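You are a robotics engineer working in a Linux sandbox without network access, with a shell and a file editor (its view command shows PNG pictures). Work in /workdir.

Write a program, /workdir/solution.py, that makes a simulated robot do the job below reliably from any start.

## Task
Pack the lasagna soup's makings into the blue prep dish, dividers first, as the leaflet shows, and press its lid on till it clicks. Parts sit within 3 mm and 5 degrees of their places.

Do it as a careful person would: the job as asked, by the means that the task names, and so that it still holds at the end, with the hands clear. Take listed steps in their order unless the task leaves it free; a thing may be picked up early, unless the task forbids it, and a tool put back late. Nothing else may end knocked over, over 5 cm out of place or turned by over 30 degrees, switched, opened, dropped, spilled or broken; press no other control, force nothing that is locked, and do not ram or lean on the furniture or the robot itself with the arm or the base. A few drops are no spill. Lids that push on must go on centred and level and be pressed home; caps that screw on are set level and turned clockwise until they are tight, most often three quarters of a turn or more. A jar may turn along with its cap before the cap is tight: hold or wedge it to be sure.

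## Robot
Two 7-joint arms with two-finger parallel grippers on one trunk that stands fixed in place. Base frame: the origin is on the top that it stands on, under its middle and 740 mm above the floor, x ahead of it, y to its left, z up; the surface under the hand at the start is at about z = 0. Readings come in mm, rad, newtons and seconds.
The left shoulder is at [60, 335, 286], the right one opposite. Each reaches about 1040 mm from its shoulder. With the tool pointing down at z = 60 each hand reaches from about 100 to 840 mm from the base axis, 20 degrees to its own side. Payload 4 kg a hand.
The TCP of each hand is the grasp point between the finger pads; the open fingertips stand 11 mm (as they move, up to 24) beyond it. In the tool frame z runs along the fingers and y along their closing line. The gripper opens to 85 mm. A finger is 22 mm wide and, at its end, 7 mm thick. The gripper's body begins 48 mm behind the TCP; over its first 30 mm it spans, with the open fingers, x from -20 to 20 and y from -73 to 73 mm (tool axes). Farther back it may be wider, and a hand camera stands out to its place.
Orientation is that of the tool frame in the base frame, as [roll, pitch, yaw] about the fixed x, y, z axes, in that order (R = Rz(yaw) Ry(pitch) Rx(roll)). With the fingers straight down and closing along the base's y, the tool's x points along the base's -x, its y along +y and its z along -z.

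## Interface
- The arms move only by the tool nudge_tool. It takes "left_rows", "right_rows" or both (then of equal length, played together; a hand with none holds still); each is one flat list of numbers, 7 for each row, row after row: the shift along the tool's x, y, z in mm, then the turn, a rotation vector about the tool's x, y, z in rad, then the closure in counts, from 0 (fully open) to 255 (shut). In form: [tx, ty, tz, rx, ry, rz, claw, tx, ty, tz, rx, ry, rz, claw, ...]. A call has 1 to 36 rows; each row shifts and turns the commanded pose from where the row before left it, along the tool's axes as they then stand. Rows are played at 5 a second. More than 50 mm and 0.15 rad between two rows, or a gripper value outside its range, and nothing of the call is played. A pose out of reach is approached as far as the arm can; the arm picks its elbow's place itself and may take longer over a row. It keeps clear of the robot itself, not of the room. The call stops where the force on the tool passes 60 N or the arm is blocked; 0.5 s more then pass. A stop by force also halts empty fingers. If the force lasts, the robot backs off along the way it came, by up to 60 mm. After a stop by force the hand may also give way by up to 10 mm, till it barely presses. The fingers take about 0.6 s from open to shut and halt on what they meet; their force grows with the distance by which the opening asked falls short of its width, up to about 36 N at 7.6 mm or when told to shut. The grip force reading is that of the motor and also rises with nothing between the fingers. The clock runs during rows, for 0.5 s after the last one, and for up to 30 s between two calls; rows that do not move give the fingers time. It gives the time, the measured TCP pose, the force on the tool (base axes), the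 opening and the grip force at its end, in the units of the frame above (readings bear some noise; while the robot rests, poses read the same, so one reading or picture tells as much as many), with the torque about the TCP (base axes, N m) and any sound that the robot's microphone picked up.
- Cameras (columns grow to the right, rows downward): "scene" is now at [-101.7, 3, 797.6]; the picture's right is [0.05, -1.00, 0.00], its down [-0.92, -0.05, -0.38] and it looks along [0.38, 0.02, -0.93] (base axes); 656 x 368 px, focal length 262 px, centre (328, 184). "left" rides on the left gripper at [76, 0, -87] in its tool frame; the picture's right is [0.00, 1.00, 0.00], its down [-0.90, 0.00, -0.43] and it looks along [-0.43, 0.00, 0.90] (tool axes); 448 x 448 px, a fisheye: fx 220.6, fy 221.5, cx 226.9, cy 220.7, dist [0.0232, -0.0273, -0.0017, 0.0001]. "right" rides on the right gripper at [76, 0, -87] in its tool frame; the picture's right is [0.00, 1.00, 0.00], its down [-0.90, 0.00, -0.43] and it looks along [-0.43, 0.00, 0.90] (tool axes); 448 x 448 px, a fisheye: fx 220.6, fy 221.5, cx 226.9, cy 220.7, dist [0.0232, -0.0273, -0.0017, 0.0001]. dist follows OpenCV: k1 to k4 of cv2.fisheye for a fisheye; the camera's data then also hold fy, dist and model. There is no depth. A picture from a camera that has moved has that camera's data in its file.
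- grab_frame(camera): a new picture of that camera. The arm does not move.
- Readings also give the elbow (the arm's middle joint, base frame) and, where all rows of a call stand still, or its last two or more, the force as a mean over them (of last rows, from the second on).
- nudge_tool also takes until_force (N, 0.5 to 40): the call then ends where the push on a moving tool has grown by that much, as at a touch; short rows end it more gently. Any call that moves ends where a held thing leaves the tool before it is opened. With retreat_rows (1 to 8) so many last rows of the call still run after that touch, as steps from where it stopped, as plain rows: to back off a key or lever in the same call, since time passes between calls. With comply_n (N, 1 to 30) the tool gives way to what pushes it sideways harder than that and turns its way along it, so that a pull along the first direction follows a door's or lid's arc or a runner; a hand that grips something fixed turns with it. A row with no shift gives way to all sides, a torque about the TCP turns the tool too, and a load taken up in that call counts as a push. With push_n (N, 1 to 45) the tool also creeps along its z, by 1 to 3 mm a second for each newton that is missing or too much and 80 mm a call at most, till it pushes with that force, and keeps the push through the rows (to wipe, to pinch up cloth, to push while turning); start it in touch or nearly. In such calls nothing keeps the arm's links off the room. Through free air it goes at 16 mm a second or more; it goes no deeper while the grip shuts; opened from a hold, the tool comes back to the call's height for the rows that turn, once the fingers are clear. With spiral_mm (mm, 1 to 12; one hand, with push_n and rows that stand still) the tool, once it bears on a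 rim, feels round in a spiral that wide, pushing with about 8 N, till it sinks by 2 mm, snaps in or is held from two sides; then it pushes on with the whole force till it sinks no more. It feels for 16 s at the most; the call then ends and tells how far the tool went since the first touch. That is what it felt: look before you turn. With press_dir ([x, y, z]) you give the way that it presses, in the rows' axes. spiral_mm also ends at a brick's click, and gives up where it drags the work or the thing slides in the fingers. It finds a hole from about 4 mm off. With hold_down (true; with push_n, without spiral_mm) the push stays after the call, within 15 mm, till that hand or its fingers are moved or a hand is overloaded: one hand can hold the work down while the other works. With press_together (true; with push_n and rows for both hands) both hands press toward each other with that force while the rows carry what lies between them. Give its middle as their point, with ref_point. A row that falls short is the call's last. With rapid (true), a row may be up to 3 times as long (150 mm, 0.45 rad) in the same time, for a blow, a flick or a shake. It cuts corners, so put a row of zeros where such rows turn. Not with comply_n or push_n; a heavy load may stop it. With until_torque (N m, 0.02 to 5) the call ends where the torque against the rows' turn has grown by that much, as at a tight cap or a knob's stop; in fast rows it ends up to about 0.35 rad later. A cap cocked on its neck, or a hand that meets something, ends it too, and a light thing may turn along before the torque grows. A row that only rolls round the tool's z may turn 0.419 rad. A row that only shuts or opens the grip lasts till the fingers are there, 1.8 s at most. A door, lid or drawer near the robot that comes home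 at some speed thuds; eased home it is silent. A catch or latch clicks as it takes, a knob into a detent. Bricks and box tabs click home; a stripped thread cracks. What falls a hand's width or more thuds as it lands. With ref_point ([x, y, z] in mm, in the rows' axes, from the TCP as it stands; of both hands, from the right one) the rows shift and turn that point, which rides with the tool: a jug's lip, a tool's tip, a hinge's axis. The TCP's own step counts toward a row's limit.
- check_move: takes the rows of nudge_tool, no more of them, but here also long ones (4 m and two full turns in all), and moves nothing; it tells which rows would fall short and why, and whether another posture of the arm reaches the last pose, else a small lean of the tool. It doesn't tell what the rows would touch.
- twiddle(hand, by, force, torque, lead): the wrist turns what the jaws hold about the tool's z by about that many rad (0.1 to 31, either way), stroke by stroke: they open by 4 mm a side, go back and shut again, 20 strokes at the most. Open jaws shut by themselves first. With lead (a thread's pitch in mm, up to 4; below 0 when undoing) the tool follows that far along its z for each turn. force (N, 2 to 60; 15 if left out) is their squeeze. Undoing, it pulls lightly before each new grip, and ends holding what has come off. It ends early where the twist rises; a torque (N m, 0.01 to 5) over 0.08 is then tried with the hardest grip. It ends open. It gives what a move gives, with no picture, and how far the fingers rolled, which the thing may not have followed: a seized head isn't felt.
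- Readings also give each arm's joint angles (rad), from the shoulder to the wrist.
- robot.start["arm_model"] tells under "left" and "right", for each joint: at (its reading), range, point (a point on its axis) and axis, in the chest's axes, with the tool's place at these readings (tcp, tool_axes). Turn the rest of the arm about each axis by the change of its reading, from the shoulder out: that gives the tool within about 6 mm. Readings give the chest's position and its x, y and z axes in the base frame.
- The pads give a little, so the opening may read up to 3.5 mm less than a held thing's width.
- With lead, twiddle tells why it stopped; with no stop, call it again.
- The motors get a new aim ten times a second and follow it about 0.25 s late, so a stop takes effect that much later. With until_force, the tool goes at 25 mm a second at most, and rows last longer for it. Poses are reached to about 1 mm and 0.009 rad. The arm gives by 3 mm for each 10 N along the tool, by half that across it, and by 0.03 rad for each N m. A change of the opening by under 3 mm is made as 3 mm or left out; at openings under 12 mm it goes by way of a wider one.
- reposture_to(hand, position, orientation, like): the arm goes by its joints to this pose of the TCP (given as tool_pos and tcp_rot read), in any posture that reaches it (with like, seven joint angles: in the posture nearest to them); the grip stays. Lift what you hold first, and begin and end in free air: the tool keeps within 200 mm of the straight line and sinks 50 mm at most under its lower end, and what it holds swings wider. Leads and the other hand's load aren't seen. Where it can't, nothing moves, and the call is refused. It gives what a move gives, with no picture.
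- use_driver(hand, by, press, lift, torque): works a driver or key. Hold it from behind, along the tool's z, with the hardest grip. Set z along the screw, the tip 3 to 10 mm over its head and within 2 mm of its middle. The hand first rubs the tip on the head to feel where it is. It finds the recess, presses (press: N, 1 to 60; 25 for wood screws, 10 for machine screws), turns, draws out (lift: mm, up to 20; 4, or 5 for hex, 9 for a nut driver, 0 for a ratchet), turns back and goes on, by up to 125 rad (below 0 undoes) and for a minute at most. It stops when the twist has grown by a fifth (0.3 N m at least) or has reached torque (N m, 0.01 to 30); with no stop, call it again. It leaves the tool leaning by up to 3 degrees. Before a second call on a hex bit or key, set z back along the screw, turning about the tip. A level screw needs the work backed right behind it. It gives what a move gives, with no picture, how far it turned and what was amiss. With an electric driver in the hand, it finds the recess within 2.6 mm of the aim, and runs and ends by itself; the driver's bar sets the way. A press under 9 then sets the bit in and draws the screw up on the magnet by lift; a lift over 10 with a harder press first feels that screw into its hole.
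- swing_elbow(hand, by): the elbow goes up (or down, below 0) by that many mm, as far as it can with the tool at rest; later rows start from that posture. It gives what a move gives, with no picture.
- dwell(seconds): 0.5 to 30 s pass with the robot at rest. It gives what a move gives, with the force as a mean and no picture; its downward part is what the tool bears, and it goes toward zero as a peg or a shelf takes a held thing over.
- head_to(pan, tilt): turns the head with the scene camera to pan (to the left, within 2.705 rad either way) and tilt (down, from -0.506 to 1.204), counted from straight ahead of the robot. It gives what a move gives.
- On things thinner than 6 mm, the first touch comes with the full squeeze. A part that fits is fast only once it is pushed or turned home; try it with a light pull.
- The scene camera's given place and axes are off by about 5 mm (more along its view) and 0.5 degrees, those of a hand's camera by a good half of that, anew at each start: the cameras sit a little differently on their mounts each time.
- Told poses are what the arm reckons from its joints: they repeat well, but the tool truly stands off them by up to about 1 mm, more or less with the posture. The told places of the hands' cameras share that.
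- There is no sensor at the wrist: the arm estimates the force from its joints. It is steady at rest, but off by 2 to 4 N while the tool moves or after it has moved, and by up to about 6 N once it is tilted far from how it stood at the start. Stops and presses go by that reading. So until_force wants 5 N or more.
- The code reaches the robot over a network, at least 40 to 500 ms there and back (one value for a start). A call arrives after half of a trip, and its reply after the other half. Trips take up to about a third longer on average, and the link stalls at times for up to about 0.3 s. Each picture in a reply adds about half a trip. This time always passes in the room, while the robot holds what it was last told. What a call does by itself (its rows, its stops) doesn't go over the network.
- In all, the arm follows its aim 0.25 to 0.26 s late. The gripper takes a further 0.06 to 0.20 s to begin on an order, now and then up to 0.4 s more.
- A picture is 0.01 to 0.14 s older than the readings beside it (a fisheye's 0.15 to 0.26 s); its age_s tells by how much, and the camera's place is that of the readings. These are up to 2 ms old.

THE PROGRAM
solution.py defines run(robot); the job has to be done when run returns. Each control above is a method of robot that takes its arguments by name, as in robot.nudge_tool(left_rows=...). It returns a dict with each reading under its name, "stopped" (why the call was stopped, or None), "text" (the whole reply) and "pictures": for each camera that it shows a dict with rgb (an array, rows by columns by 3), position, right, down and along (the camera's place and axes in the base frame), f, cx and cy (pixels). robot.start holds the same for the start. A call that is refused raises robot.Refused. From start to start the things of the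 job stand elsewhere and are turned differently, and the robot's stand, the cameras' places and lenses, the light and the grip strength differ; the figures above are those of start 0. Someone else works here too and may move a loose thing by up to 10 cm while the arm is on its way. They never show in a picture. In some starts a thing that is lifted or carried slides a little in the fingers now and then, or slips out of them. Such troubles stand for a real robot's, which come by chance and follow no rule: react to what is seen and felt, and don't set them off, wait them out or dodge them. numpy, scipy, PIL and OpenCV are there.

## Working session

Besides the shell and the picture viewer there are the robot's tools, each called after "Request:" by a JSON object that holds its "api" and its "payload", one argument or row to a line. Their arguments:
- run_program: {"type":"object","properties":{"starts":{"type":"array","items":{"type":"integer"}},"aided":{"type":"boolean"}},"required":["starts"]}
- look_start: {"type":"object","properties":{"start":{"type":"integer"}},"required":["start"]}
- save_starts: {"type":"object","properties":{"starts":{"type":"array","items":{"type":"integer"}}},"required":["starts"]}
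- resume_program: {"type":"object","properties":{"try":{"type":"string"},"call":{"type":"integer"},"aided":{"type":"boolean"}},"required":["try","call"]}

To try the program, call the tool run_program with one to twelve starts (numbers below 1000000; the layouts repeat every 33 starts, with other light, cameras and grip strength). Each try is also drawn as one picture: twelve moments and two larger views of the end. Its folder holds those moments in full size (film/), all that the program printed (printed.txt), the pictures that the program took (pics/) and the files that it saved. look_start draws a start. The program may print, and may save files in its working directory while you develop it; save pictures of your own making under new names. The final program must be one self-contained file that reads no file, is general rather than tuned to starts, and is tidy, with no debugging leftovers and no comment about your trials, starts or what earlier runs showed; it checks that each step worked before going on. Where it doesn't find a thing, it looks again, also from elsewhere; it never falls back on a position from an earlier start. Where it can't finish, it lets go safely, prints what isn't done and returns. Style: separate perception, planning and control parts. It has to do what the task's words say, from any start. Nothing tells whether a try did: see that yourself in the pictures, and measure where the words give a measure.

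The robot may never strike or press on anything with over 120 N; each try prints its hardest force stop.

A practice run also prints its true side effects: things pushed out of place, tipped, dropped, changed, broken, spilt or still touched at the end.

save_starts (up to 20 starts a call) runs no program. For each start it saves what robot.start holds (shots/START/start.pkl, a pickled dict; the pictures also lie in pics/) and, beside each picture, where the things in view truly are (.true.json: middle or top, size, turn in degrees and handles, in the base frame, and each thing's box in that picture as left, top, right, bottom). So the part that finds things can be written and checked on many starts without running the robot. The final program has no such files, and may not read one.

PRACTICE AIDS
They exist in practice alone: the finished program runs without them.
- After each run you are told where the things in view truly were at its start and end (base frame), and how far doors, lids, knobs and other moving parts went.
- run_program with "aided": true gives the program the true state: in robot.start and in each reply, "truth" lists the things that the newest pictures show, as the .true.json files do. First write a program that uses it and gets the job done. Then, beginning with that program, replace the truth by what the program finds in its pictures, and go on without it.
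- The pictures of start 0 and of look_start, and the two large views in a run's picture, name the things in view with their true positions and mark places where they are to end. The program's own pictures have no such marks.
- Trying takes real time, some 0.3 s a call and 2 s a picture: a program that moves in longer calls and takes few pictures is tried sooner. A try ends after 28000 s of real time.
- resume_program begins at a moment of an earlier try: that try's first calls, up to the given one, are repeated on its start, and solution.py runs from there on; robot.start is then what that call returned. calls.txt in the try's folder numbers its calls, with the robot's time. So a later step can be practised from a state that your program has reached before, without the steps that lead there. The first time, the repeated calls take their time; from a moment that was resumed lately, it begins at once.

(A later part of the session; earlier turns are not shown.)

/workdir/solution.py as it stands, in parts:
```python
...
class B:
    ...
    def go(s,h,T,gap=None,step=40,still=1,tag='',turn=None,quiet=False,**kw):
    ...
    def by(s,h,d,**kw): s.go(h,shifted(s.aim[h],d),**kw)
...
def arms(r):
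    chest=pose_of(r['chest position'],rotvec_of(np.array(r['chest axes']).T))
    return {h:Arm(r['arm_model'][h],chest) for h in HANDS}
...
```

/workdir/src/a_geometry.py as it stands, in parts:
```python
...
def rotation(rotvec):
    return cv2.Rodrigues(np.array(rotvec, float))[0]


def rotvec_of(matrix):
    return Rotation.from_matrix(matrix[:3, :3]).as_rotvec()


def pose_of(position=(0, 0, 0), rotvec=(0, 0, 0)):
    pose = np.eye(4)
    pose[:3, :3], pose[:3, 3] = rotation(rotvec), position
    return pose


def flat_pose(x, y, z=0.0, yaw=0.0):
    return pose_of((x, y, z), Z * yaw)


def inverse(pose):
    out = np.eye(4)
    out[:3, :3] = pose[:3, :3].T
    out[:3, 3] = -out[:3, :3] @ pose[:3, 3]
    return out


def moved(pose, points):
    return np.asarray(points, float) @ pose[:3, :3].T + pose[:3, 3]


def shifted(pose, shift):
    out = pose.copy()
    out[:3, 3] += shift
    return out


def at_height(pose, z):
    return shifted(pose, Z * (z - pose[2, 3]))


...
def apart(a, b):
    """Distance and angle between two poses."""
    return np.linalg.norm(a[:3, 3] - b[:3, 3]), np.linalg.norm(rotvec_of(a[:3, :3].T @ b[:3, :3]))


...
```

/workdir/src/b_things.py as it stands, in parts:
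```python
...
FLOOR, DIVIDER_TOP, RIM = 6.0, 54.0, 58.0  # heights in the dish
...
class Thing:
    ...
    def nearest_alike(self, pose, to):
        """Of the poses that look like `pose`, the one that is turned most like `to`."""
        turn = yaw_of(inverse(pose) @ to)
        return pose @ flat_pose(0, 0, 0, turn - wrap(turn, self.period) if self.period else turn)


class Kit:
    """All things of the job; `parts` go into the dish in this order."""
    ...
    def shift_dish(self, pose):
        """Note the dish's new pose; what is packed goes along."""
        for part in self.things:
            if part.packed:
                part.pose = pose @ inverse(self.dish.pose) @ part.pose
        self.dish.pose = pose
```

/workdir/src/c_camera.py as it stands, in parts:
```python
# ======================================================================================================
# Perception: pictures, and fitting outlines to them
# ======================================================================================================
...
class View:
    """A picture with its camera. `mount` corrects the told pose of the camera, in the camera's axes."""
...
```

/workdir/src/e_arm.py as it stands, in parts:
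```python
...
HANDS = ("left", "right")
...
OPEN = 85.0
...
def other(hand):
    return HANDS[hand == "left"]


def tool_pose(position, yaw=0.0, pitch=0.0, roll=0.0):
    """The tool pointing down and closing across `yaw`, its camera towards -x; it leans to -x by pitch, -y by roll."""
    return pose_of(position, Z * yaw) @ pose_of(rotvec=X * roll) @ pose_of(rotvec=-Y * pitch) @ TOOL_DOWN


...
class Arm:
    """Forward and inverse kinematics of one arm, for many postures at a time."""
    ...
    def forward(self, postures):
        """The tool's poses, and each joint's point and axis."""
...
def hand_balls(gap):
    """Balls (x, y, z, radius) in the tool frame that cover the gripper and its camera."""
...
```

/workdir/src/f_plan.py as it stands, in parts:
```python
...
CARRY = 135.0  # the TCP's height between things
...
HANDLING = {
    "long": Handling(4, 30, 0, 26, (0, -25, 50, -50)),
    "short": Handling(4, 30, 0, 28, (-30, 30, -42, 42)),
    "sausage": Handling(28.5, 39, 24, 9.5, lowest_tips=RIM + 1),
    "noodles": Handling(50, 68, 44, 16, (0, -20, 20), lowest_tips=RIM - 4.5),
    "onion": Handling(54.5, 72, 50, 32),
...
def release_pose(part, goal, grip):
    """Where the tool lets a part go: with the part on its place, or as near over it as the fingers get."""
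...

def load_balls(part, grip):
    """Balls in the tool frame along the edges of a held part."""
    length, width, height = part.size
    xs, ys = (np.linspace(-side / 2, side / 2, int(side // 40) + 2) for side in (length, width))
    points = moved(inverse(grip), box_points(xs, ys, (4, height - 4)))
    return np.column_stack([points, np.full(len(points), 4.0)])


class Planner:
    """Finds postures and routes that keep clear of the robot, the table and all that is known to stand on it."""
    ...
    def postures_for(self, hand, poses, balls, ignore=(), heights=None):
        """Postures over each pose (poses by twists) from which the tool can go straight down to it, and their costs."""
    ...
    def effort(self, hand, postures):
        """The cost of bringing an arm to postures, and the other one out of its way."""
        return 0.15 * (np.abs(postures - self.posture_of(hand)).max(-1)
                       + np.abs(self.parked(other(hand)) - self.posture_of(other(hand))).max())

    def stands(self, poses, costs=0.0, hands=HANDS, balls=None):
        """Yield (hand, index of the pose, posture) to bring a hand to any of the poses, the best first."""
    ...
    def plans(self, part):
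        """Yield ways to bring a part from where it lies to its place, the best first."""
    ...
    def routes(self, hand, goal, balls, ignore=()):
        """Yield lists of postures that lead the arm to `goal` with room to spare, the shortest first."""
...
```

```bash
cd /workdir; cat > src/g_control.py <<'E'

# ======================================================================================================
# Control
# ======================================================================================================

TOUCH = 10.0  # newtons


class Setback(Exception):
    """A step did not work out, but another try may."""


class Unfinished(Exception):
    """The job cannot go on."""


class Body:
    """Drives the robot and keeps its latest readings."""

    def __init__(self, robot):
        self.robot, self.readings, self.heard = robot, robot.start, []
        chest = pose_of(robot.start["chest position"], rotvec_of(np.array(robot.start["chest axes"]).T))
        self.arms = {hand: Arm(robot.start["arm_model"][hand], chest) for hand in HANDS}
        self.aim = {hand: self.tool(hand) for hand in HANDS}
        self.opening = {hand: min(self.gap(hand), OPEN) for hand in HANDS}

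    def tool(self, hand):
        turn = Rotation.from_euler("xyz", self.readings[f"{hand}_tcp_rot"]).as_rotvec()
        return pose_of(self.readings[f"{hand}_tool_pos"], turn)

    def posture(self, hand):
        return np.array(self.readings[f"{hand}_joint angles"])

    def gap(self, hand):
        return self.readings[f"{hand}_finger_gap"]

    def picture(self, camera):
        return self.robot.grab_frame(camera=camera)["pictures"][camera]

    def note(self, readings):
        """Keep a call's readings; tells whether the call ran to its end."""
        self.readings = readings
        if readings.get("heard"):
            self.heard.append(str(readings["heard"]))
        return not readings["stopped"] and not any("out of reach" in key for key in readings)

    def turn_head(self, pan, tilt):
        self.note(self.robot.head_to(pan=pan, tilt=tilt))

    def rows(self, hand, target, step):
        """Rows along the straight line from the commanded pose to the target, and one to come to rest."""
        start, claw = self.aim[hand], 255 - 3 * self.opening[hand]
        shift, turn = (target - start)[:3, 3], rotvec_of(inverse(start) @ target)
        count = int(np.clip(np.ceil(max(np.linalg.norm(shift) / step, np.linalg.norm(turn) / 0.1)), 1, 35))
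        rows = [[*(start[:3, :3] @ rotation(turn * k / count)).T @ shift / count, *turn / count, claw]
                for k in range(count)] + [[0, 0, 0, 0, 0, 0, claw]]
        return {f"{hand}_rows": [float(value) for row in rows for value in row]}

    def can_reach(self, hand, target):
        return not any("fall short" in key for key in self.robot.check_move(**self.rows(hand, target, 10)))

    def line(self, hand, target, step=20.0, **options):
        """Move the tool straight to a pose; tells whether it got there."""
        done = self.note(self.robot.nudge_tool(**self.rows(hand, target, step), **options))
        distance, angle = apart(self.tool(hand), target)
        pressed = np.linalg.norm(self.readings[f"{hand}_contact_force"]) > 6
        self.aim[hand] = target if done and (pressed or distance < 1.6 and angle < 0.015) else self.tool(hand)
        return done

    def feel(self, hand, target, force=TOUCH):
        """Move towards a pose till something is touched. The force is only estimated, so a touch has to repeat."""
        last = None
        for _ in range(5):
            if self.line(hand, target, 5.0, until_force=force):
                return True
            if last is not None and apart(self.tool(hand), last)[0] < 2:
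                break
            last = self.tool(hand)
        return False

    def rise(self, hand, height):
        if self.aim[hand][2, 3] < height - 1:
            self.line(hand, at_height(self.aim[hand], height), 14.0)

    def grip(self, hand, opening):
        if opening != self.opening[hand]:
            self.opening[hand] = opening
            self.note(self.robot.nudge_tool(**{f"{hand}_rows": [0, 0, 0, 0, 0, 0, float(255 - 3 * opening)] * 2}))

    def swing(self, hand, posture):
        """Go to a posture by the joints; False where the robot refuses."""
        pose = self.arms[hand].forward(posture)[0][0]
        try:
            done = self.note(self.robot.reposture_to(
                hand=hand, position=pose[:3, 3].tolist(), like=posture.tolist(),
                orientation=Rotation.from_matrix(pose[:3, :3]).as_euler("xyz").tolist()))
        except self.robot.Refused:
            return False
        self.aim[hand] = pose if done else self.tool(hand)
        if not done:
            raise Setback(f"the {hand} arm was stopped on its way")
        return True

    def settle(self):
        self.note(self.robot.dwell(seconds=0.5))
E
cat > src/h_job.py <<'E'

# ======================================================================================================
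# The job
# ======================================================================================================

TRIES = 6
LOOKOUTS = [(330, 230), (330, -230), (150, 400), (150, 60), (200, -400), (520, 400), (520, -400), (560, 0), (720, 100)]
WELL_PLACED = (2.0, np.radians(3.0))


@dataclass
class Load:
    """A part in a hand. `grip` is the tool's pose in the part's frame, `source` where the part was taken."""
    part: Thing
    hand: str
    grip: np.ndarray
    source: np.ndarray


class Job:
    def __init__(self, robot):
        self.kit, self.body = Kit(), Body(robot)
        self.planner = Planner(self.body.arms, self.kit, self.body.posture)
        self.eyes = Eyes(self.body, self.kit, robot.start["pictures"])
        self.load = None

    def do(self):
        self.survey()
        self.insist(self.inspect_dish, self.kit.dish)
        for part in self.kit.parts:
            self.insist(self.pack, part)
        self.insist(self.check_contents, self.kit.dish)
        self.insist(self.close, self.kit.lid)

    def insist(self, step, thing):
        """Repeat a step till it works."""
        for _ in range(TRIES):
            try:
                return step(thing)
            except Setback as setback:
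                print(f"{thing.name}: {setback}")
                self.let_go()
        raise Unfinished(f"too many setbacks with the {thing.name}")

    # ---- Getting about

    def balls(self, hand):
        """Balls that cover a hand and its load, and the things that are then no obstacles."""
        balls = hand_balls(min(self.body.gap(hand), OPEN))
        if self.load is None or self.load.hand != hand:
            return balls, []
        return np.vstack([balls, load_balls(self.load.part, self.load.grip)]), [self.load.part]

    def travel(self, hand, posture):
        """Bring an arm to a posture by the first route that the robot accepts; False where there is none."""
        for refusals in range(4):
            if np.abs(posture - self.body.posture(hand)).max() < 0.01:
                return True
            route = next(itertools.islice(self.planner.routes(hand, posture, *self.balls(hand)), refusals, None), None)
            if route is None:
                break
            if all(self.body.swing(hand, stop) for stop in route):
                return True
        return False

    def park(self, hand):
        parked = self.planner.parked(hand)
        if np.abs(parked - self.body.posture(hand))[[1, 3, 5]].max() > 0.1:
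            self.body.rise(hand, CARRY)
            return self.travel(hand, parked)
        return True

    def bring(self, hand, posture):
        """Bring an arm to a posture, with the other one out of its way."""
        self.park(other(hand))
        return self.travel(hand, posture)

    def hover(self, hand, pose):
        """Bring the tool over a pose, at carrying height."""
        over = at_height(pose, max(CARRY, pose[2, 3]))
        self.body.rise(hand, CARRY)
        distance, angle = apart(over, self.body.aim[hand])
        if distance < 25 and angle < 0.2 and self.body.line(hand, over):
            return
        in_dish = [thing for thing in self.kit.things if thing.packed or thing is self.kit.dish]
        balls, carried = self.balls(hand)
        postures, costs = self.planner.postures_for(hand, pose[None], hand_balls(self.body.gap(hand)), in_dish + carried)
        costs = costs[0] + self.planner.effort(hand, postures[0])
        if not any(self.bring(hand, postures[0, k]) for k in np.argsort(costs)[:3] if np.isfinite(costs[k])):
            raise Setback("no way there")
        self.body.line(hand, over)

    # ---- Looking

    def survey(self):
        for hand in (*HANDS, HANDS[0]):
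            self.park(hand)
        self.body.turn_head(0.0, 1.05)
        self.eyes.search(self.kit.things, [self.eyes.look("scene"), *self.eyes.first_views])
        if self.kit.leaflet.pose is None:
            self.eyes.search([self.kit.leaflet], [self.examine(flat_pose(330, 0), 400)])

    def examine(self, spot, height, turns=np.arange(12) * np.pi / 6, hands=HANDS):
        """A view of a spot from above, by whichever hand gets there most easily."""
        leans = [(turn, lean) for turn in turns for lean in (0.0, -0.3, 0.3, -0.6)]
        poses = np.array([at_height(spot, 0) @ tool_pose((0, 0, 0), *lean) @ pose_of((-45, 0, -height)) for lean in leans])
        costs = [4 * abs(lean) for _, lean in leans]
        for hand, _, posture in itertools.islice(self.planner.stands(poses, costs, hands), 5):
            self.body.rise(hand, CARRY)
            if self.bring(hand, posture):
                self.body.grip(hand, OPEN)
                self.body.settle()
                return self.eyes.look(hand)
        raise Setback("no way to look there")

    def find(self, thing, last=None):
        """Look for a thing: around where it was, then all over the table."""
        spots = [(flat_pose(*spot), 330) for spot in LOOKOUTS]
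        if last is not None:
            spots = [(last, 240)] + sorted(spots, key=lambda spot: apart(spot[0], last)[0])
        for spot, height in spots:
            try:
                view = self.examine(spot, height)
            except Setback:
                continue
            if self.eyes.search([thing], [view]) or self.eyes.search([thing], [view, self.eyes.look("scene")]):
                return
        raise Unfinished(f"the {thing.name} is nowhere to be seen")

    def inspect_dish(self, dish):
        """Measure the dish and learn which way round it stands; gives the view of it."""
        for _ in range(3):
            if dish.pose is None:
                self.find(dish)
            before = dish.pose
            view = self.examine(before, 160, np.arange(4) * np.pi / 2)
            if not self.eyes.follow(dish, view):
                self.find(dish, before)
            elif apart(dish.pose, dish.nearest_alike(before, dish.pose))[0] < 40 and self.eyes.orient(dish, view):
                return view
        raise Setback("it cannot be made out")

    # ---- Taking and putting

    def fetch(self, part):
        """Take a part and lift it; gives the plan that it was taken by."""
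        if part.pose is None:
            self.find(part)
        for _ in range(4):
            plan, before = self.approach(part), part.pose
            view = self.eyes.look(plan.hand)
            if not (self.eyes.follow(part, view) and self.eyes.orient(part, view)):
                self.find(part, before)
                continue
            source = part.nearest_alike(part.pose, plan.source)
            distance, angle = apart(source, plan.source)
            if distance < 20 and angle < 0.2 and self.take(part, plan, source):
                return plan
        raise Setback("it does not stay where it was seen")

    def approach(self, part):
        """Bring a hand over a part, by the best plan that the robot can follow."""
        for plan in itertools.islice(self.planner.plans(part), 14):
            self.body.rise(plan.hand, CARRY)
            if self.bring(plan.hand, plan.over_source):
                self.body.grip(plan.hand, HANDLING[part.shape].width + 5 if part.packed else HANDLING[part.shape].opening)
                if self.body.can_reach(plan.hand, plan.source @ plan.grip):
                    self.body.settle()
                    return plan
        raise Setback("no hand gets to it")

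    def take(self, part, plan, source):
        """Go down to a part, make sure that it is between the fingers, grip and lift it. False if it has moved."""
        body, hand, handling = self.body, plan.hand, HANDLING[part.shape]
        target = source @ plan.grip
        body.line(hand, at_height(target, body.aim[hand][2, 3]))
        arrived = body.feel(hand, target)
        seen = self.eyes.measure(part, self.eyes.look(hand), source) if arrived else None
        if seen is None or apart(seen, source)[0] > 5:
            body.rise(hand, CARRY)
            return False
        part.pose = source = at_height(seen, source[2, 3])
        if apart(source @ plan.grip, body.tool(hand))[0] > 1:
            body.line(hand, source @ plan.grip)
        body.grip(hand, handling.squeeze)
        part.packed = False
        self.load = Load(part, hand, plan.grip, source)
        self.check_grip()
        body.rise(hand, CARRY)
        self.check_grip()
        return True

    def check_grip(self):
        load, handling = self.load, HANDLING[self.load.part.shape]
        if not max(handling.squeeze + 1.5, handling.width - 5) < self.body.gap(load.hand) < handling.width + 4:
            self.load = None
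            self.body.grip(load.hand, min(self.body.gap(load.hand) + 6, OPEN))
            raise Setback("it is not in the fingers")

    def line_up(self, plan):
        """Bring the load just over its place, going by pictures of it and of the dish; gives where to let it go."""
        body, load, dish = self.body, self.load, self.kit.dish
        for _ in range(7):
            body.settle()
            self.check_grip()
            view = self.eyes.look(load.hand)
            grip = self.eyes.measure_grip(load.part, view, load.grip)
            if grip is None:
                raise Setback("it has shifted in the fingers")
            load.grip, before = grip, dish.pose
            if not self.eyes.follow(dish, view, load) and not self.eyes.search([dish], [view, self.eyes.look("scene")]):
                dish.pose = before
                raise Setback("the dish is not to be seen")
            target = release_pose(load.part, dish.pose @ plan.place, grip)
            near = ready_pose(load.part, target, grip)
            distance, angle = apart(near, body.tool(load.hand))
            if distance < 2.0 and angle < 0.015:
                return target
            if apart(at_height(near, 0), at_height(body.tool(load.hand), 0))[0] > 12 or angle > 0.1:
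                self.hover(load.hand, target)
            else:
                body.line(load.hand, at_height(near, body.aim[load.hand][2, 3]))
                if not body.feel(load.hand, near):
                    raise Setback("something is in the way over the dish")
        raise Setback("it does not come to lie over its place")

    def lower(self, plan, beyond):
        """Lower the load to where it is let go, and feel `beyond` that for the dish."""
        body, hand = self.body, self.load.hand
        for _ in range(3):
            target = self.line_up(plan)
            near = at_height(target, body.aim[hand][2, 3])
            body.line(hand, near)
            body.feel(hand, shifted(target, -Z * beyond))
            if body.tool(hand)[2, 3] < target[2, 3] + 3.5:
                return
            print(f"{self.load.part.name}: caught {body.tool(hand)[2, 3] - target[2, 3]:.0f} mm over its place")
            body.rise(hand, CARRY)
        raise Setback("it does not go in")

    def release(self):
        load, self.load = self.load, None
        load.part.pose = self.body.tool(load.hand) @ inverse(load.grip)
        handling = HANDLING[load.part.shape]
        self.body.grip(load.hand, self.body.gap(load.hand) + (4 if handling.width > 10 else 12))
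        self.body.rise(load.hand, CARRY)

    def carry(self, part):
        """Take a part and bring it over the dish."""
        plan = self.fetch(part)
        if not self.travel(plan.hand, plan.over_place):
            self.hover(plan.hand, release_pose(part, self.kit.dish.pose @ plan.place, plan.grip))
        return plan

    def pack(self, part):
        plan = self.carry(part)
        self.lower(plan, 0.0 if HANDLING[part.shape].lowest_tips else 2.0)
        self.release()
        part.pose, part.packed = self.kit.goal(part), True
        self.body.grip(plan.hand, OPEN)
        self.check_place(part, self.eyes.look(plan.hand))

    def misplacement(self, part, view):
        """How far a packed part lies from its place, as a distance and an angle; None if it isn't seen there."""
        if not self.eyes.follow(self.kit.dish, view):
            return None
        seen = self.eyes.measure_in_dish(part, view)
        if seen is None:
            return None
        goal = self.kit.goal(part)
        part.pose = part.nearest_alike(seen, goal)
        return apart(at_height(part.pose, goal[2, 3]), goal)

    def check_place(self, part, view):
        miss = self.misplacement(part, view)
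        print(part.name, "placed", miss)

    def check_contents(self, dish):
        view = self.inspect_dish(dish)
        for part in self.kit.parts:
            self.check_place(part, view)

    def close(self, lid):
        """Set the lid on and press it till it clicks."""
        body, plan = self.body, self.carry(lid)
        self.lower(plan, 0.0)
        body.heard.clear()
        for force in (34.0, 40.0):
            body.line(plan.hand, shifted(body.aim[plan.hand], -Z * 40), 2.0, until_force=force)
            if body.heard:
                break
        print("heard", body.heard, body.readings[f"{plan.hand}_contact_force"])
        self.release()
        lid.pose, lid.packed = self.kit.goal(lid), True
        body.grip(plan.hand, OPEN)
        self.check_place(lid, self.eyes.look(plan.hand))

    def let_go(self):
        """Put back what is held and bring the hands up."""
        body, load = self.body, self.load
        if load is not None:
            target = load.source @ load.grip
            try:
                self.hover(load.hand, target)
            except Setback:
                target = at_height(body.aim[load.hand], target[2, 3])
            body.feel(load.hand, shifted(target, -Z))
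            self.release()
            load.part.pose = load.source
        for hand in HANDS:
            body.rise(hand, CARRY)

    def withdraw(self):
        self.let_go()
        for hand in HANDS:
            self.body.rise(hand, CARRY + 60)


def run(robot):
    job = Job(robot)
    try:
        job.do()
    except (Unfinished, Setback, robot.Refused) as trouble:
        left = [thing.name for thing in (*job.kit.parts, job.kit.lid) if not thing.packed]
        print(f"Not finished: {trouble}. Not in place: {', '.join(left)}.")
    else:
        print("All is packed and the lid is on.")
    job.withdraw()
E
python3 - <<'E'
s=open('/workdir/src/f_plan.py').read()
s=s.replace('''def load_balls(''','''def ready_pose(part, target, grip):
    """The tool straight over `target`, with the part just clear of the dish's rim."""
    underside = moved(target @ inverse(grip), part.solids[0].points)[:, 2].min()
    return shifted(target, Z * (RIM + 7 - underside))


def load_balls(''')
open('/workdir/src/f_plan.py','w').write(s)
E
cat > dev/rec.py <<'E'

# ---------------- development recorder
import pickle,time,traceback
np.set_printoptions(precision=2,suppress=True,linewidth=170)
NAMES={'prep dish':'prep dish','leaflet':'leaflet','long divider':'long divider','short divider':'short divider','first sausage':'browned sausage','second sausage':'browned sausage','noodle bundle':'lasagna noodle bundle','onion tub':'onion tub','spinach tub':'spinach tub','lid':'dish lid'}
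class Rec:
    def __init__(s,robot): s._r=robot; s.start=robot.start; s.Refused=robot.Refused; s.calls=[]; s.events=[]; s.truth=robot.start.get('truth',[]); s.pics=[]; s.all={}; s.job=None
    def __getattr__(s,n):
        f=getattr(s._r,n)
        def g(**kw):
            try: r=f(**kw)
            except s.Refused as e: print('   refused',n,str(e)[:100]); s.calls.append((n,kw,{'refused':str(e)})); raise
            if 'truth' in r: s.truth=r['truth']
            s.calls.append((n,kw,{k:v for k,v in r.items() if k not in('pictures','text')}))
            if r.get('heard'): print('   heard',r['heard'],'call',len(s.calls))
            for k in r:
                if 'out of reach' in k or 'fall short' in k: print('  ',k,str(r[k])[:160])
            if n=='grab_frame':
                p=dict(r['pictures'][kw['camera']]); p['png']=cv2.imencode('.png',p.pop('rgb'))[1]
                J=s.job
                s.pics.append(dict(camera=kw['camera'],pic=p,truth=r.get('truth'),call=len(s.calls),readings={k:v for k,v in J.body.readings.items() if k not in('pictures','text','truth','arm_model')},
                    kit={t.name:(None if t.pose is None else t.pose.copy(),t.packed) for t in J.kit.things},load=None if J.load is None else (J.load.part.name,J.load.hand,J.load.grip.copy())))
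            return r
        return g
    def dump(s):
        pickle.dump(dict(start=s.start,calls=s.calls,pics=s.pics,events=s.events),open('rec.pkl','wb'))
def true_poses(truth,thing):
    return [(flat_pose(t['centre'][0],t['centre'][1],t['centre'][2]-thing.size[2]/2,np.radians(t['yaw'])),t) for t in truth or [] if t['name']==NAMES[thing.name]]
_run=run
_init=Job.__init__
def run(robot):
    global REC
    REC=Rec(robot)
    def init(self,r): REC.job=self; _init(self,r)
    Job.__init__=init
    t0=time.process_time()
    try: _run(REC)
    except Exception: traceback.print_exc(); print(traceback.format_exc()[-900:])
    finally:
        print('cpu',round(time.process_time()-t0),'pics',len(REC.pics)); REC.dump()
E
cat > dev/stub.py <<'E'

# ---------------- development stand-in for perception
class Eyes:
    def __init__(s,body,kit,pics): s.body,s.kit=body,kit; s.first_views=[]
    def look(s,camera):
        v=View(camera,s.body.picture(camera)); v.truth=REC.truth; v.index=len(REC.pics)-1; v.tool=s.body.tool(camera) if camera in HANDS else None; return v
    def ev(s,kind,thing,view,**kw): REC.events.append(dict(kind=kind,name=thing.name,pic=view.index,**kw))
    def near(s,thing,view,guess):
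        c=true_poses(view.truth,thing)
        if not c: return None,None
        return min(c,key=lambda p:np.linalg.norm(p[0][:2,3]-guess[:2,3]))
    def search(s,things,views):
        ok=True
        for t in things:
            c=[p for v in views for p in true_poses(v.truth,t)]
            for v in views: s.ev('search',t,v)
            if t.shape=='sausage':
                o=[u for u in s.kit.parts if u.shape=='sausage' and u is not t][0]
                c=[p for p in c if o.pose is None or np.linalg.norm(p[0][:2,3]-o.pose[:2,3])>14]
            if c and c[0][1]['tilt']>10: print('   stub: tipped',c[0][1]); raise Unfinished('tipped')
            if c: s.set(t,at_height(c[0][0],t.rest if c[0][0][2,3]>2 else 0))
            else: ok=False
        return ok
    def set(s,t,p):
        if t is s.kit.dish and t.pose is not None: s.kit.shift_dish(p)
        else: t.pose=p
    def follow(s,thing,view,load=None):
        s.ev('follow',thing,view,guess=thing.pose)
        p,t=s.near(thing,view,thing.pose)
        if p is None: return False
        if t['tilt']>10: print('   stub: tipped',t); raise Unfinished('tipped')
        if apart(p,thing.pose)[0]>3: print('   MOVED',thing.name,thing.pose[:3,3],p[:3,3],'call',len(REC.calls))
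        s.set(thing,p); return True
    def orient(s,thing,view): s.ev('orient',thing,view,guess=thing.pose); return True
    def measure(s,thing,view,guess):
        s.ev('measure',thing,view,guess=guess); p,t=s.near(thing,view,guess)
        if p is not None and apart(p,guess)[0]>3: print('   MOVED at grasp',thing.name,guess[:3,3],p[:3,3],'call',len(REC.calls))
        return None if p is None else thing.nearest_alike(p,guess)
    def measure_in_dish(s,thing,view):
        g=s.kit.goal(thing); s.ev('in_dish',thing,view,guess=g); p,t=s.near(thing,view,g); return p
    def measure_grip(s,part,view,grip):
        s.ev('grip',part,view,grip=grip); g=view.tool@inverse(grip); p,t=s.near(part,view,g)
        if p is None: print('   stub: held thing not in truth'); return grip
        p=part.nearest_alike(p,g); d=(inverse(g)@p)[:3,3]
        if np.linalg.norm(d)>1.8 or t['tilt']>1 or apart(p,g)[1]>.03: print('   SLID',part.name,d,'tilt',t['tilt'],'ang',round(np.degrees(apart(p,g)[1]),1),'call',len(REC.calls)); return inverse(p)@view.tool
        return grip
E
cat > dev/mks.sh <<'E'
#!/bin/bash
cd /workdir; cat src/a_geometry.py src/b_things.py src/c_camera.py dev/stub.py src/e_arm.py src/f_plan.py src/g_control.py src/h_job.py dev/rec.py > solution.py
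E
chmod +x dev/mks.sh; dev/mks.sh; python3 -c "exec(open('solution.py').read())"
```

```text
(no output)
```

Request:
{"api": "run_program", "payload": {
  "starts": [0,8],
  "aided": true
}}

```text
start 0: the program ran to its end; ended at 343 s after 209 calls; force stops 0; side effects: none; picture: runs/018_start0/film.png
truly, at the start (base frame, mm): prep dish middle [432.0, -75.0, 29.0], turned -76.0 degrees; long divider middle [186.0, -227.0, 30.0], turned -100.0 degrees; short divider middle [138.0, -219.0, 30.0], turned -100.0 degrees; browned sausage middle [441.0, 355.0, 19.0], turned -52.0 degrees; browned sausage middle [482.0, 384.0, 19.0], turned -57.0 degrees; lasagna noodle bundle middle [269.0, 196.0, 13.0], turned -39.0 degrees; onion tub middle [205.0, 11.0, 21.0], turned 68.0 degrees; spinach tub middle [500.0, 192.0, 21.0], turned 180.0 degrees; dish lid middle [501.0, -392.0, 17.0], turned -34.0 degrees; leaflet middle [700.0, 17.0, 133.0], turned -94.0 degrees; oblong plate middle [461.0, 370.0, 6.0], turned -55.0 degrees; divider holder middle [162.0, -223.0, 10.0], turned -100.0 degrees
truly, at the end (base frame, mm): prep dish middle [432.0, -75.0, 29.0], turned -76.0 degrees; long divider middle [431.0, -75.0, 30.0], turned -76.0 degrees; short divider middle [439.0, -105.0, 30.0], turned 14.0 degrees; browned sausage middle [481.0, -24.0, 20.0], turned -76.0 degrees; browned sausage middle [453.0, -31.0, 20.0], turned -76.0 degrees; lasagna noodle bundle middle [385.0, -48.0, 19.0], turned -76.0 degrees; onion tub middle [485.0, -132.0, 27.0], turned 0.0 degrees; spinach tub middle [411.0, -151.0, 27.0], turned 90.0 degrees; dish lid middle [432.0, -75.0, 67.0], turned -76.0 degrees; leaflet middle [700.0, 17.0, 133.0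], turned -94.0 degrees; divider holder middle [162.0, -223.0, 10.0], turned -100.0 degrees
long divider placed (np.float64(0.0), np.float64(0.0))
short divider placed (np.float64(0.27971436842910075), np.float64(1.0937338403160781e-16))
first sausage placed (np.float64(7.103816260143847), np.float64(0.0))
second sausage placed (np.float64(9.281021341792036), np.float64(0.0))
noodle bundle placed (np.float64(0.3281497271831773), np.float64(0.0))
onion tub placed (np.float64(1.0388813375681871), np.float64(7.533791927539292e-17))
spinach tub placed (np.float64(0.45479573251242533), np.float64(5.634593208181683e-17))
long divider placed (np.float64(0.0), np.float64(0.0))
short divider placed (np.float64(0.27971436842910075), np.float64(1.0937338403160781e-16))
first sausage placed (np.float64(7.103816260143847), np.float64(0.0))
second sausage placed (np.float64(9.281021341792036), np.float64(0.0))
noodle bundle placed (np.float64(0.3281497271831773), np.float64(0.0))
onion tub placed (np.float64(1.0388813375681871), np.float64(7.533791927539292e-17))
spinach tub placed (np.float64(0.45479573251242533), np.float64(5.634593208181683e-17))
heard [] [0.9, -2.1, -1.5]
   heard snap call 205
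lid placed (np.float64(0.0), np.float64(0.0))
All is packed and the lid is on.
cpu 4 pics 44

start 8: the program ran to its end; ended at 359 s after 211 calls; force stops 0; side effects: none; picture: runs/018_start8/film.png
truly, at the start (base frame, mm): prep dish middle [334.0, -17.0, 29.0], turned 108.0 degrees; long divider middle [196.0, -303.0, 30.0], turned -80.0 degrees; short divider middle [149.0, -312.0, 30.0], turned -80.0 degrees; browned sausage middle [439.0, 292.0, 19.0], turned -103.0 degrees; browned sausage middle [487.0, 278.0, 19.0], turned -108.0 degrees; lasagna noodle bundle middle [180.0, 289.0, 13.0], turned 115.0 degrees; onion tub middle [154.0, 85.0, 21.0], turned -17.0 degrees; spinach tub middle [285.0, 206.0, 21.0], turned -144.0 degrees; dish lid middle [418.0, -444.0, 17.0], turned -175.0 degrees; leaflet middle [615.0, -83.0, 133.0], turned -83.0 degrees; oblong plate middle [463.0, 285.0, 6.0], turned -106.0 degrees; divider holder middle [172.0, -307.0, 10.0], turned -80.0 degrees
truly, at the end (base frame, mm): prep dish middle [334.0, -18.0, 29.0], turned 108.0 degrees; long divider middle [334.0, -18.0, 30.0], turned 108.0 degrees; short divider middle [325.0, 11.0, 30.0], turned 18.0 degrees; browned sausage middle [302.0, -68.0, 20.0], turned 108.0 degrees; browned sausage middle [330.0, -60.0, 20.0], turned -72.0 degrees; lasagna noodle bundle middle [382.0, -43.0, 19.0], turned 108.0 degrees; onion tub middle [276.0, 35.0, 27.0], turned 32.0 degrees; spinach tub middle [349.0, 59.0, 27.0], turned 153.0 degrees; dish lid middle [334.0, -18.0, 67.0], turned -72.0 degrees; leaflet middle [615.0, -83.0, 133.0], turned -83.0 degrees; divider holder middle [173.0, -307.0, 10.0], turned -80.0 degrees; oblong plate middle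 [463.0, 285.0, 6.0], turned -106.0 degrees
   SLID long divider [ 0.71 -1.24 -4.68] tilt 4 ang 0.3 call 24
   SLID long divider [-0.06 -0.19  0.1 ] tilt 4 ang 0.0 call 28
long divider placed (np.float64(1.0), np.float64(0.0))
short divider placed (np.float64(1.3772782304847697), np.float64(0.0))
   SLID first sausage [ 0.99 -0.83  0.53] tilt 4 ang 0.1 call 73
   SLID first sausage [ 0.32  0.   -0.4 ] tilt 4 ang 0.0 call 77
first sausage placed (np.float64(12.228689947740492), np.float64(0.017453292519943313))
second sausage placed (np.float64(6.180903328524535), np.float64(0.0))
noodle bundle placed (np.float64(0.6137926580531003), np.float64(0.0))
onion tub placed (np.float64(0.9417587510973489), np.float64(1.049719491435157e-16))
spinach tub placed (np.float64(0.43350664587065924), np.float64(5.2485974571757854e-17))
long divider placed (np.float64(1.0), np.float64(0.0))
short divider placed (np.float64(0.5965531507505375), np.float64(0.0))
first sausage placed (np.float64(7.830539433946763), np.float64(0.017453292519943306))
second sausage placed (np.float64(6.180903328524535), np.float64(0.0))
noodle bundle placed (np.float64(0.6137926580531003), np.float64(0.0))
onion tub placed (np.float64(0.9417587510973489), np.float64(1.049719491435157e-16))
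spinach tub placed (np.float64(0.43350664587065924), np.float64(5.2485974571757854e-17))
   SLID lid [-1.74  0.4  -0.96] tilt 4 ang 2.9 call 198
   SLID lid [ 0.39 -0.16  0.1 ] tilt 4 ang 0.1 call 202
heard [] [-1.0, -1.3, 0.2]
   heard snap call 207
lid placed (np.float64(0.0), np.float64(0.0))
All is packed and the lid is on.
cpu 4 pics 44
```

```bash
cd /workdir && ls && wc -l src/* dev/* && cat src/a_geometry.py src/b_things.py
```

```text
dev
pics
runs
shots
solution.py
src
start0
view
     141 src/a_geometry.py
      78 src/b_things.py
     155 src/c_camera.py
     102 src/e_arm.py
     190 src/f_plan.py
     105 src/g_control.py
     328 src/h_job.py
       1 dev/cal006.pkl
      45 dev/dishcal.py
      39 dev/explore_base.py
      43 dev/fcal.py
      12 dev/fing.py
      14 dev/lay.py
      15 dev/leaf.py
      28 dev/leaf2.py
   26515 dev/leafmean.npy
       2 dev/mk.sh
       2 dev/mks.sh
      26 dev/plantest.py
       2 dev/pre.py
      40 dev/rec.py
      46 dev/stub.py
      37 dev/tk.py
      30 dev/x1.py
      17 dev/x2.py
      10 dev/x3.py
      13 dev/x4.py
      61 dev/xlib.py
   28097 total
"""Pack the lasagna soup's makings into the blue prep dish and press its lid on.

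Parts of this file: geometry, the things of the job, perception, planning, control, the job.
Lengths are in mm and angles in rad. A pose is a 4 x 4 matrix, in the base frame unless told otherwise.
"""
import itertools
from dataclasses import dataclass, field

import cv2
import numpy as np
from scipy import ndimage
from scipy.spatial import ConvexHull
from scipy.spatial.transform import Rotation

# ======================================================================================================
# Geometry
# ======================================================================================================

X, Y, Z = np.eye(3)


def unit(v):
    return v / np.maximum(np.linalg.norm(v, axis=-1, keepdims=True), 1e-12)


def wrap(angle, period=2 * np.pi):
    return (angle + period / 2) % period - period / 2


def rotation(rotvec):
    return cv2.Rodrigues(np.array(rotvec, float))[0]


def rotvec_of(matrix):
    return Rotation.from_matrix(matrix[:3, :3]).as_rotvec()


def pose_of(position=(0, 0, 0), rotvec=(0, 0, 0)):
    pose = np.eye(4)
    pose[:3, :3], pose[:3, 3] = rotation(rotvec), position
    return pose


def flat_pose(x, y, z=0.0, yaw=0.0):
    return pose_of((x, y, z), Z * yaw)


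def inverse(pose):
    out = np.eye(4)
    out[:3, :3] = pose[:3, :3].T
    out[:3, 3] = -out[:3, :3] @ pose[:3, 3]
    return out


def moved(pose, points):
    return np.asarray(points, float) @ pose[:3, :3].T + pose[:3, 3]


def shifted(pose, shift):
    out = pose.copy()
    out[:3, 3] += shift
    return out


def at_height(pose, z):
    return shifted(pose, Z * (z - pose[2, 3]))


def yaw_of(pose):
    return np.arctan2(-pose[0, 1], pose[1, 1])


def apart(a, b):
    """Distance and angle between two poses."""
    return np.linalg.norm(a[:3, 3] - b[:3, 3]), np.linalg.norm(rotvec_of(a[:3, :3].T @ b[:3, :3]))


def box_points(xs, ys, zs):
    return np.array(list(itertools.product(xs, ys, zs)), float)


def ring_points(half_x, half_y, radius, z, per_corner=6):
    """A rounded rectangle, counter-clockwise from above; a circle where the radius is the half size."""
    out = []
    for k, (sx, sy) in enumerate(((1, 1), (-1, 1), (-1, -1), (1, -1))):
        for a in (k + (np.arange(per_corner) + 0.5) / per_corner) * np.pi / 2:
            reach = radius / np.cos(np.pi / 4 / per_corner)
            out.append((sx * (half_x - radius) + reach * np.cos(a), sy * (half_y - radius) + reach * np.sin(a), z))
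    return np.array(out)


def segment_gaps(a0, a1, b0, b1):
    """Shortest distances between segments a and b; the arguments broadcast."""
    da, db, w = a1 - a0, b1 - b0, a0 - b0
    aa, bb, ab = (da * da).sum(-1) + 1e-9, (db * db).sum(-1) + 1e-9, (da * db).sum(-1)
    aw, bw = (da * w).sum(-1), (db * w).sum(-1)
    s = np.clip((ab * bw - bb * aw) / np.maximum(aa * bb - ab * ab, 1e-6), 0, 1)
    t = np.clip((ab * s + bw) / bb, 0, 1)
    s = np.clip((ab * t - aw) / aa, 0, 1)
    return np.linalg.norm(w + s[..., None] * da - t[..., None] * db, axis=-1)


class Solid:
    """A convex body, given by points."""

    def __init__(self, points, planes=None):
        self.points = np.asarray(points, float)
        if planes is None:
            planes = np.unique(np.round(ConvexHull(self.points).equations, 5), axis=0)
        self.planes = planes

    def at(self, pose):
        return Solid(moved(pose, self.points), self.planes @ inverse(pose))

    def gaps(self, points):
        """How far points lie outside (never more than the true distance); below 0 inside."""
        return (points @ self.planes[:, :3].T + self.planes[:, 3]).max(-1)

    def hides(self, eye, points, margin):
        """Whether the body, grown by margin, lies between the eye and each point."""
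        start = self.planes[:, :3] @ eye + self.planes[:, 3] - margin
        slope = (points - eye) @ self.planes[:, :3].T
        with np.errstate(divide="ignore", invalid="ignore"):
            t = -start / slope
        enter = np.where(slope < 0, t, 0).max(-1)
        leave = np.where(slope >= 0, t, 1).min(-1)
        return np.maximum(enter, 0) < np.minimum(leave, 1)


class Rod:
    """A segment with a radius."""

    def __init__(self, a, b, radius):
        self.a, self.b, self.radius = np.asarray(a, float), np.asarray(b, float), radius

    def gaps(self, points):
        return segment_gaps(points, points, self.a, self.b) - self.radius

    def hides(self, eye, points, margin):
        return segment_gaps(eye, points, self.a, self.b) < self.radius + margin


# ======================================================================================================
# The things of the job
# ======================================================================================================

FLOOR, DIVIDER_TOP, RIM = 6.0, 54.0, 58.0  # heights in the dish
CROSSING = 30.0  # where the dividers cross, along the dish from its middle
SKIRT, LID_TOP, KNOB = 8.0, 11.0, 34.0  # the lid's inner depth, the height of its plate, its knob's width
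SHEET_FOOT, SHEET_TOP = np.array([0, -96.5, 0]), np.array([0, 44.5, 265])  # the leaflet's slope
FULL_TURN, HALF_TURN, ROUND = 2 * np.pi, np.pi, 0.0


def block(length, width, height, x=0.0, y=0.0, z=0.0):
    return Solid(box_points((x - length / 2, x + length / 2), (y - width / 2, y + width / 2), (z, z + height)))


def frustum(foot_radius, top_radius, low, high):
    return Solid(np.vstack([ring_points(r, r, r, z, 4) for r, z in ((foot_radius, low), (top_radius, high))]))


@dataclass(eq=False)
class Thing:
    """A thing's frame lies under its middle, with x along it. The dish's x points to its small compartments."""
    name: str
    shape: str
    size: tuple
    period: float  # it looks the same after this turn
    place: np.ndarray = None  # its pose in the dish, as the leaflet shows it
    solids: list = None
    rest: float = 0.0  # the height of its underside where it waits
    pose: np.ndarray = None  # where it was last seen
    packed: bool = False

    def __post_init__(self):
        self.solids = self.solids or [block(*self.size)]

    def bodies(self, pose=None):
        return [solid.at(self.pose if pose is None else pose) for solid in self.solids]

    def nearest_alike(self, pose, to):
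        """Of the poses that look like `pose`, the one that is turned most like `to`."""
        turn = yaw_of(inverse(pose) @ to)
        return pose @ flat_pose(0, 0, 0, turn - wrap(turn, self.period) if self.period else turn)


class Kit:
    """All things of the job; `parts` go into the dish in this order."""

    def __init__(self):
        walls = [block(220, 5, RIM, y=y) for y in (-77.5, 77.5)] + [block(5, 160, RIM, x=x) for x in (-107.5, 107.5)]
        stand = np.array([end + X * x for end in (SHEET_FOOT, SHEET_TOP, -SHEET_FOOT) for x in (-210, 210)])
        tub = [frustum(23, 27.5, 0, 42)]
        self.dish = Thing("prep dish", "dish", (220, 160, RIM), FULL_TURN, solids=walls)
        self.leaflet = Thing("leaflet", "leaflet", (420, 193, 265), FULL_TURN, solids=[Solid(stand)])
        self.parts = [
            Thing("long divider", "long", (209, 4, 48), FULL_TURN, flat_pose(0, 0, FLOOR), rest=6),
            Thing("short divider", "short", (149, 4, 48), HALF_TURN, flat_pose(CROSSING, 0, FLOOR, np.pi / 2), rest=6),
            Thing("first sausage", "sausage", (109, 29, 28), HALF_TURN, flat_pose(-38, 54, FLOOR), rest=5),
            Thing("second sausage", "sausage", (109, 29, 28), HALF_TURN, flat_pose(-38, 22, FLOOR), rest=5),
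            Thing("noodle bundle", "noodles", (114, 50, 26), HALF_TURN, flat_pose(-38, -38, FLOOR)),
            Thing("onion tub", "onion", (55, 55, 42), ROUND, flat_pose(68, 38, FLOOR, -np.pi / 4), tub),
            Thing("spinach tub", "spinach", (55, 55, 42), ROUND, flat_pose(68, -38, FLOOR, np.pi / 4), tub)]
        self.lid = Thing("lid", "lid", (229, 169, 33), HALF_TURN, flat_pose(0, 0, RIM - SKIRT),
                         [block(229, 169, LID_TOP), frustum(KNOB / 2, KNOB / 2, LID_TOP, 33)])
        self.things = [self.dish, self.leaflet, *self.parts, self.lid]

    def known(self, but=()):
        return [thing for thing in self.things if thing.pose is not None and thing not in but]

    def goal(self, part):
        return self.dish.pose @ part.place

    def shift_dish(self, pose):
        """Note the dish's new pose; what is packed goes along."""
        for part in self.things:
            if part.packed:
                part.pose = pose @ inverse(self.dish.pose) @ part.pose
        self.dish.pose = pose
```

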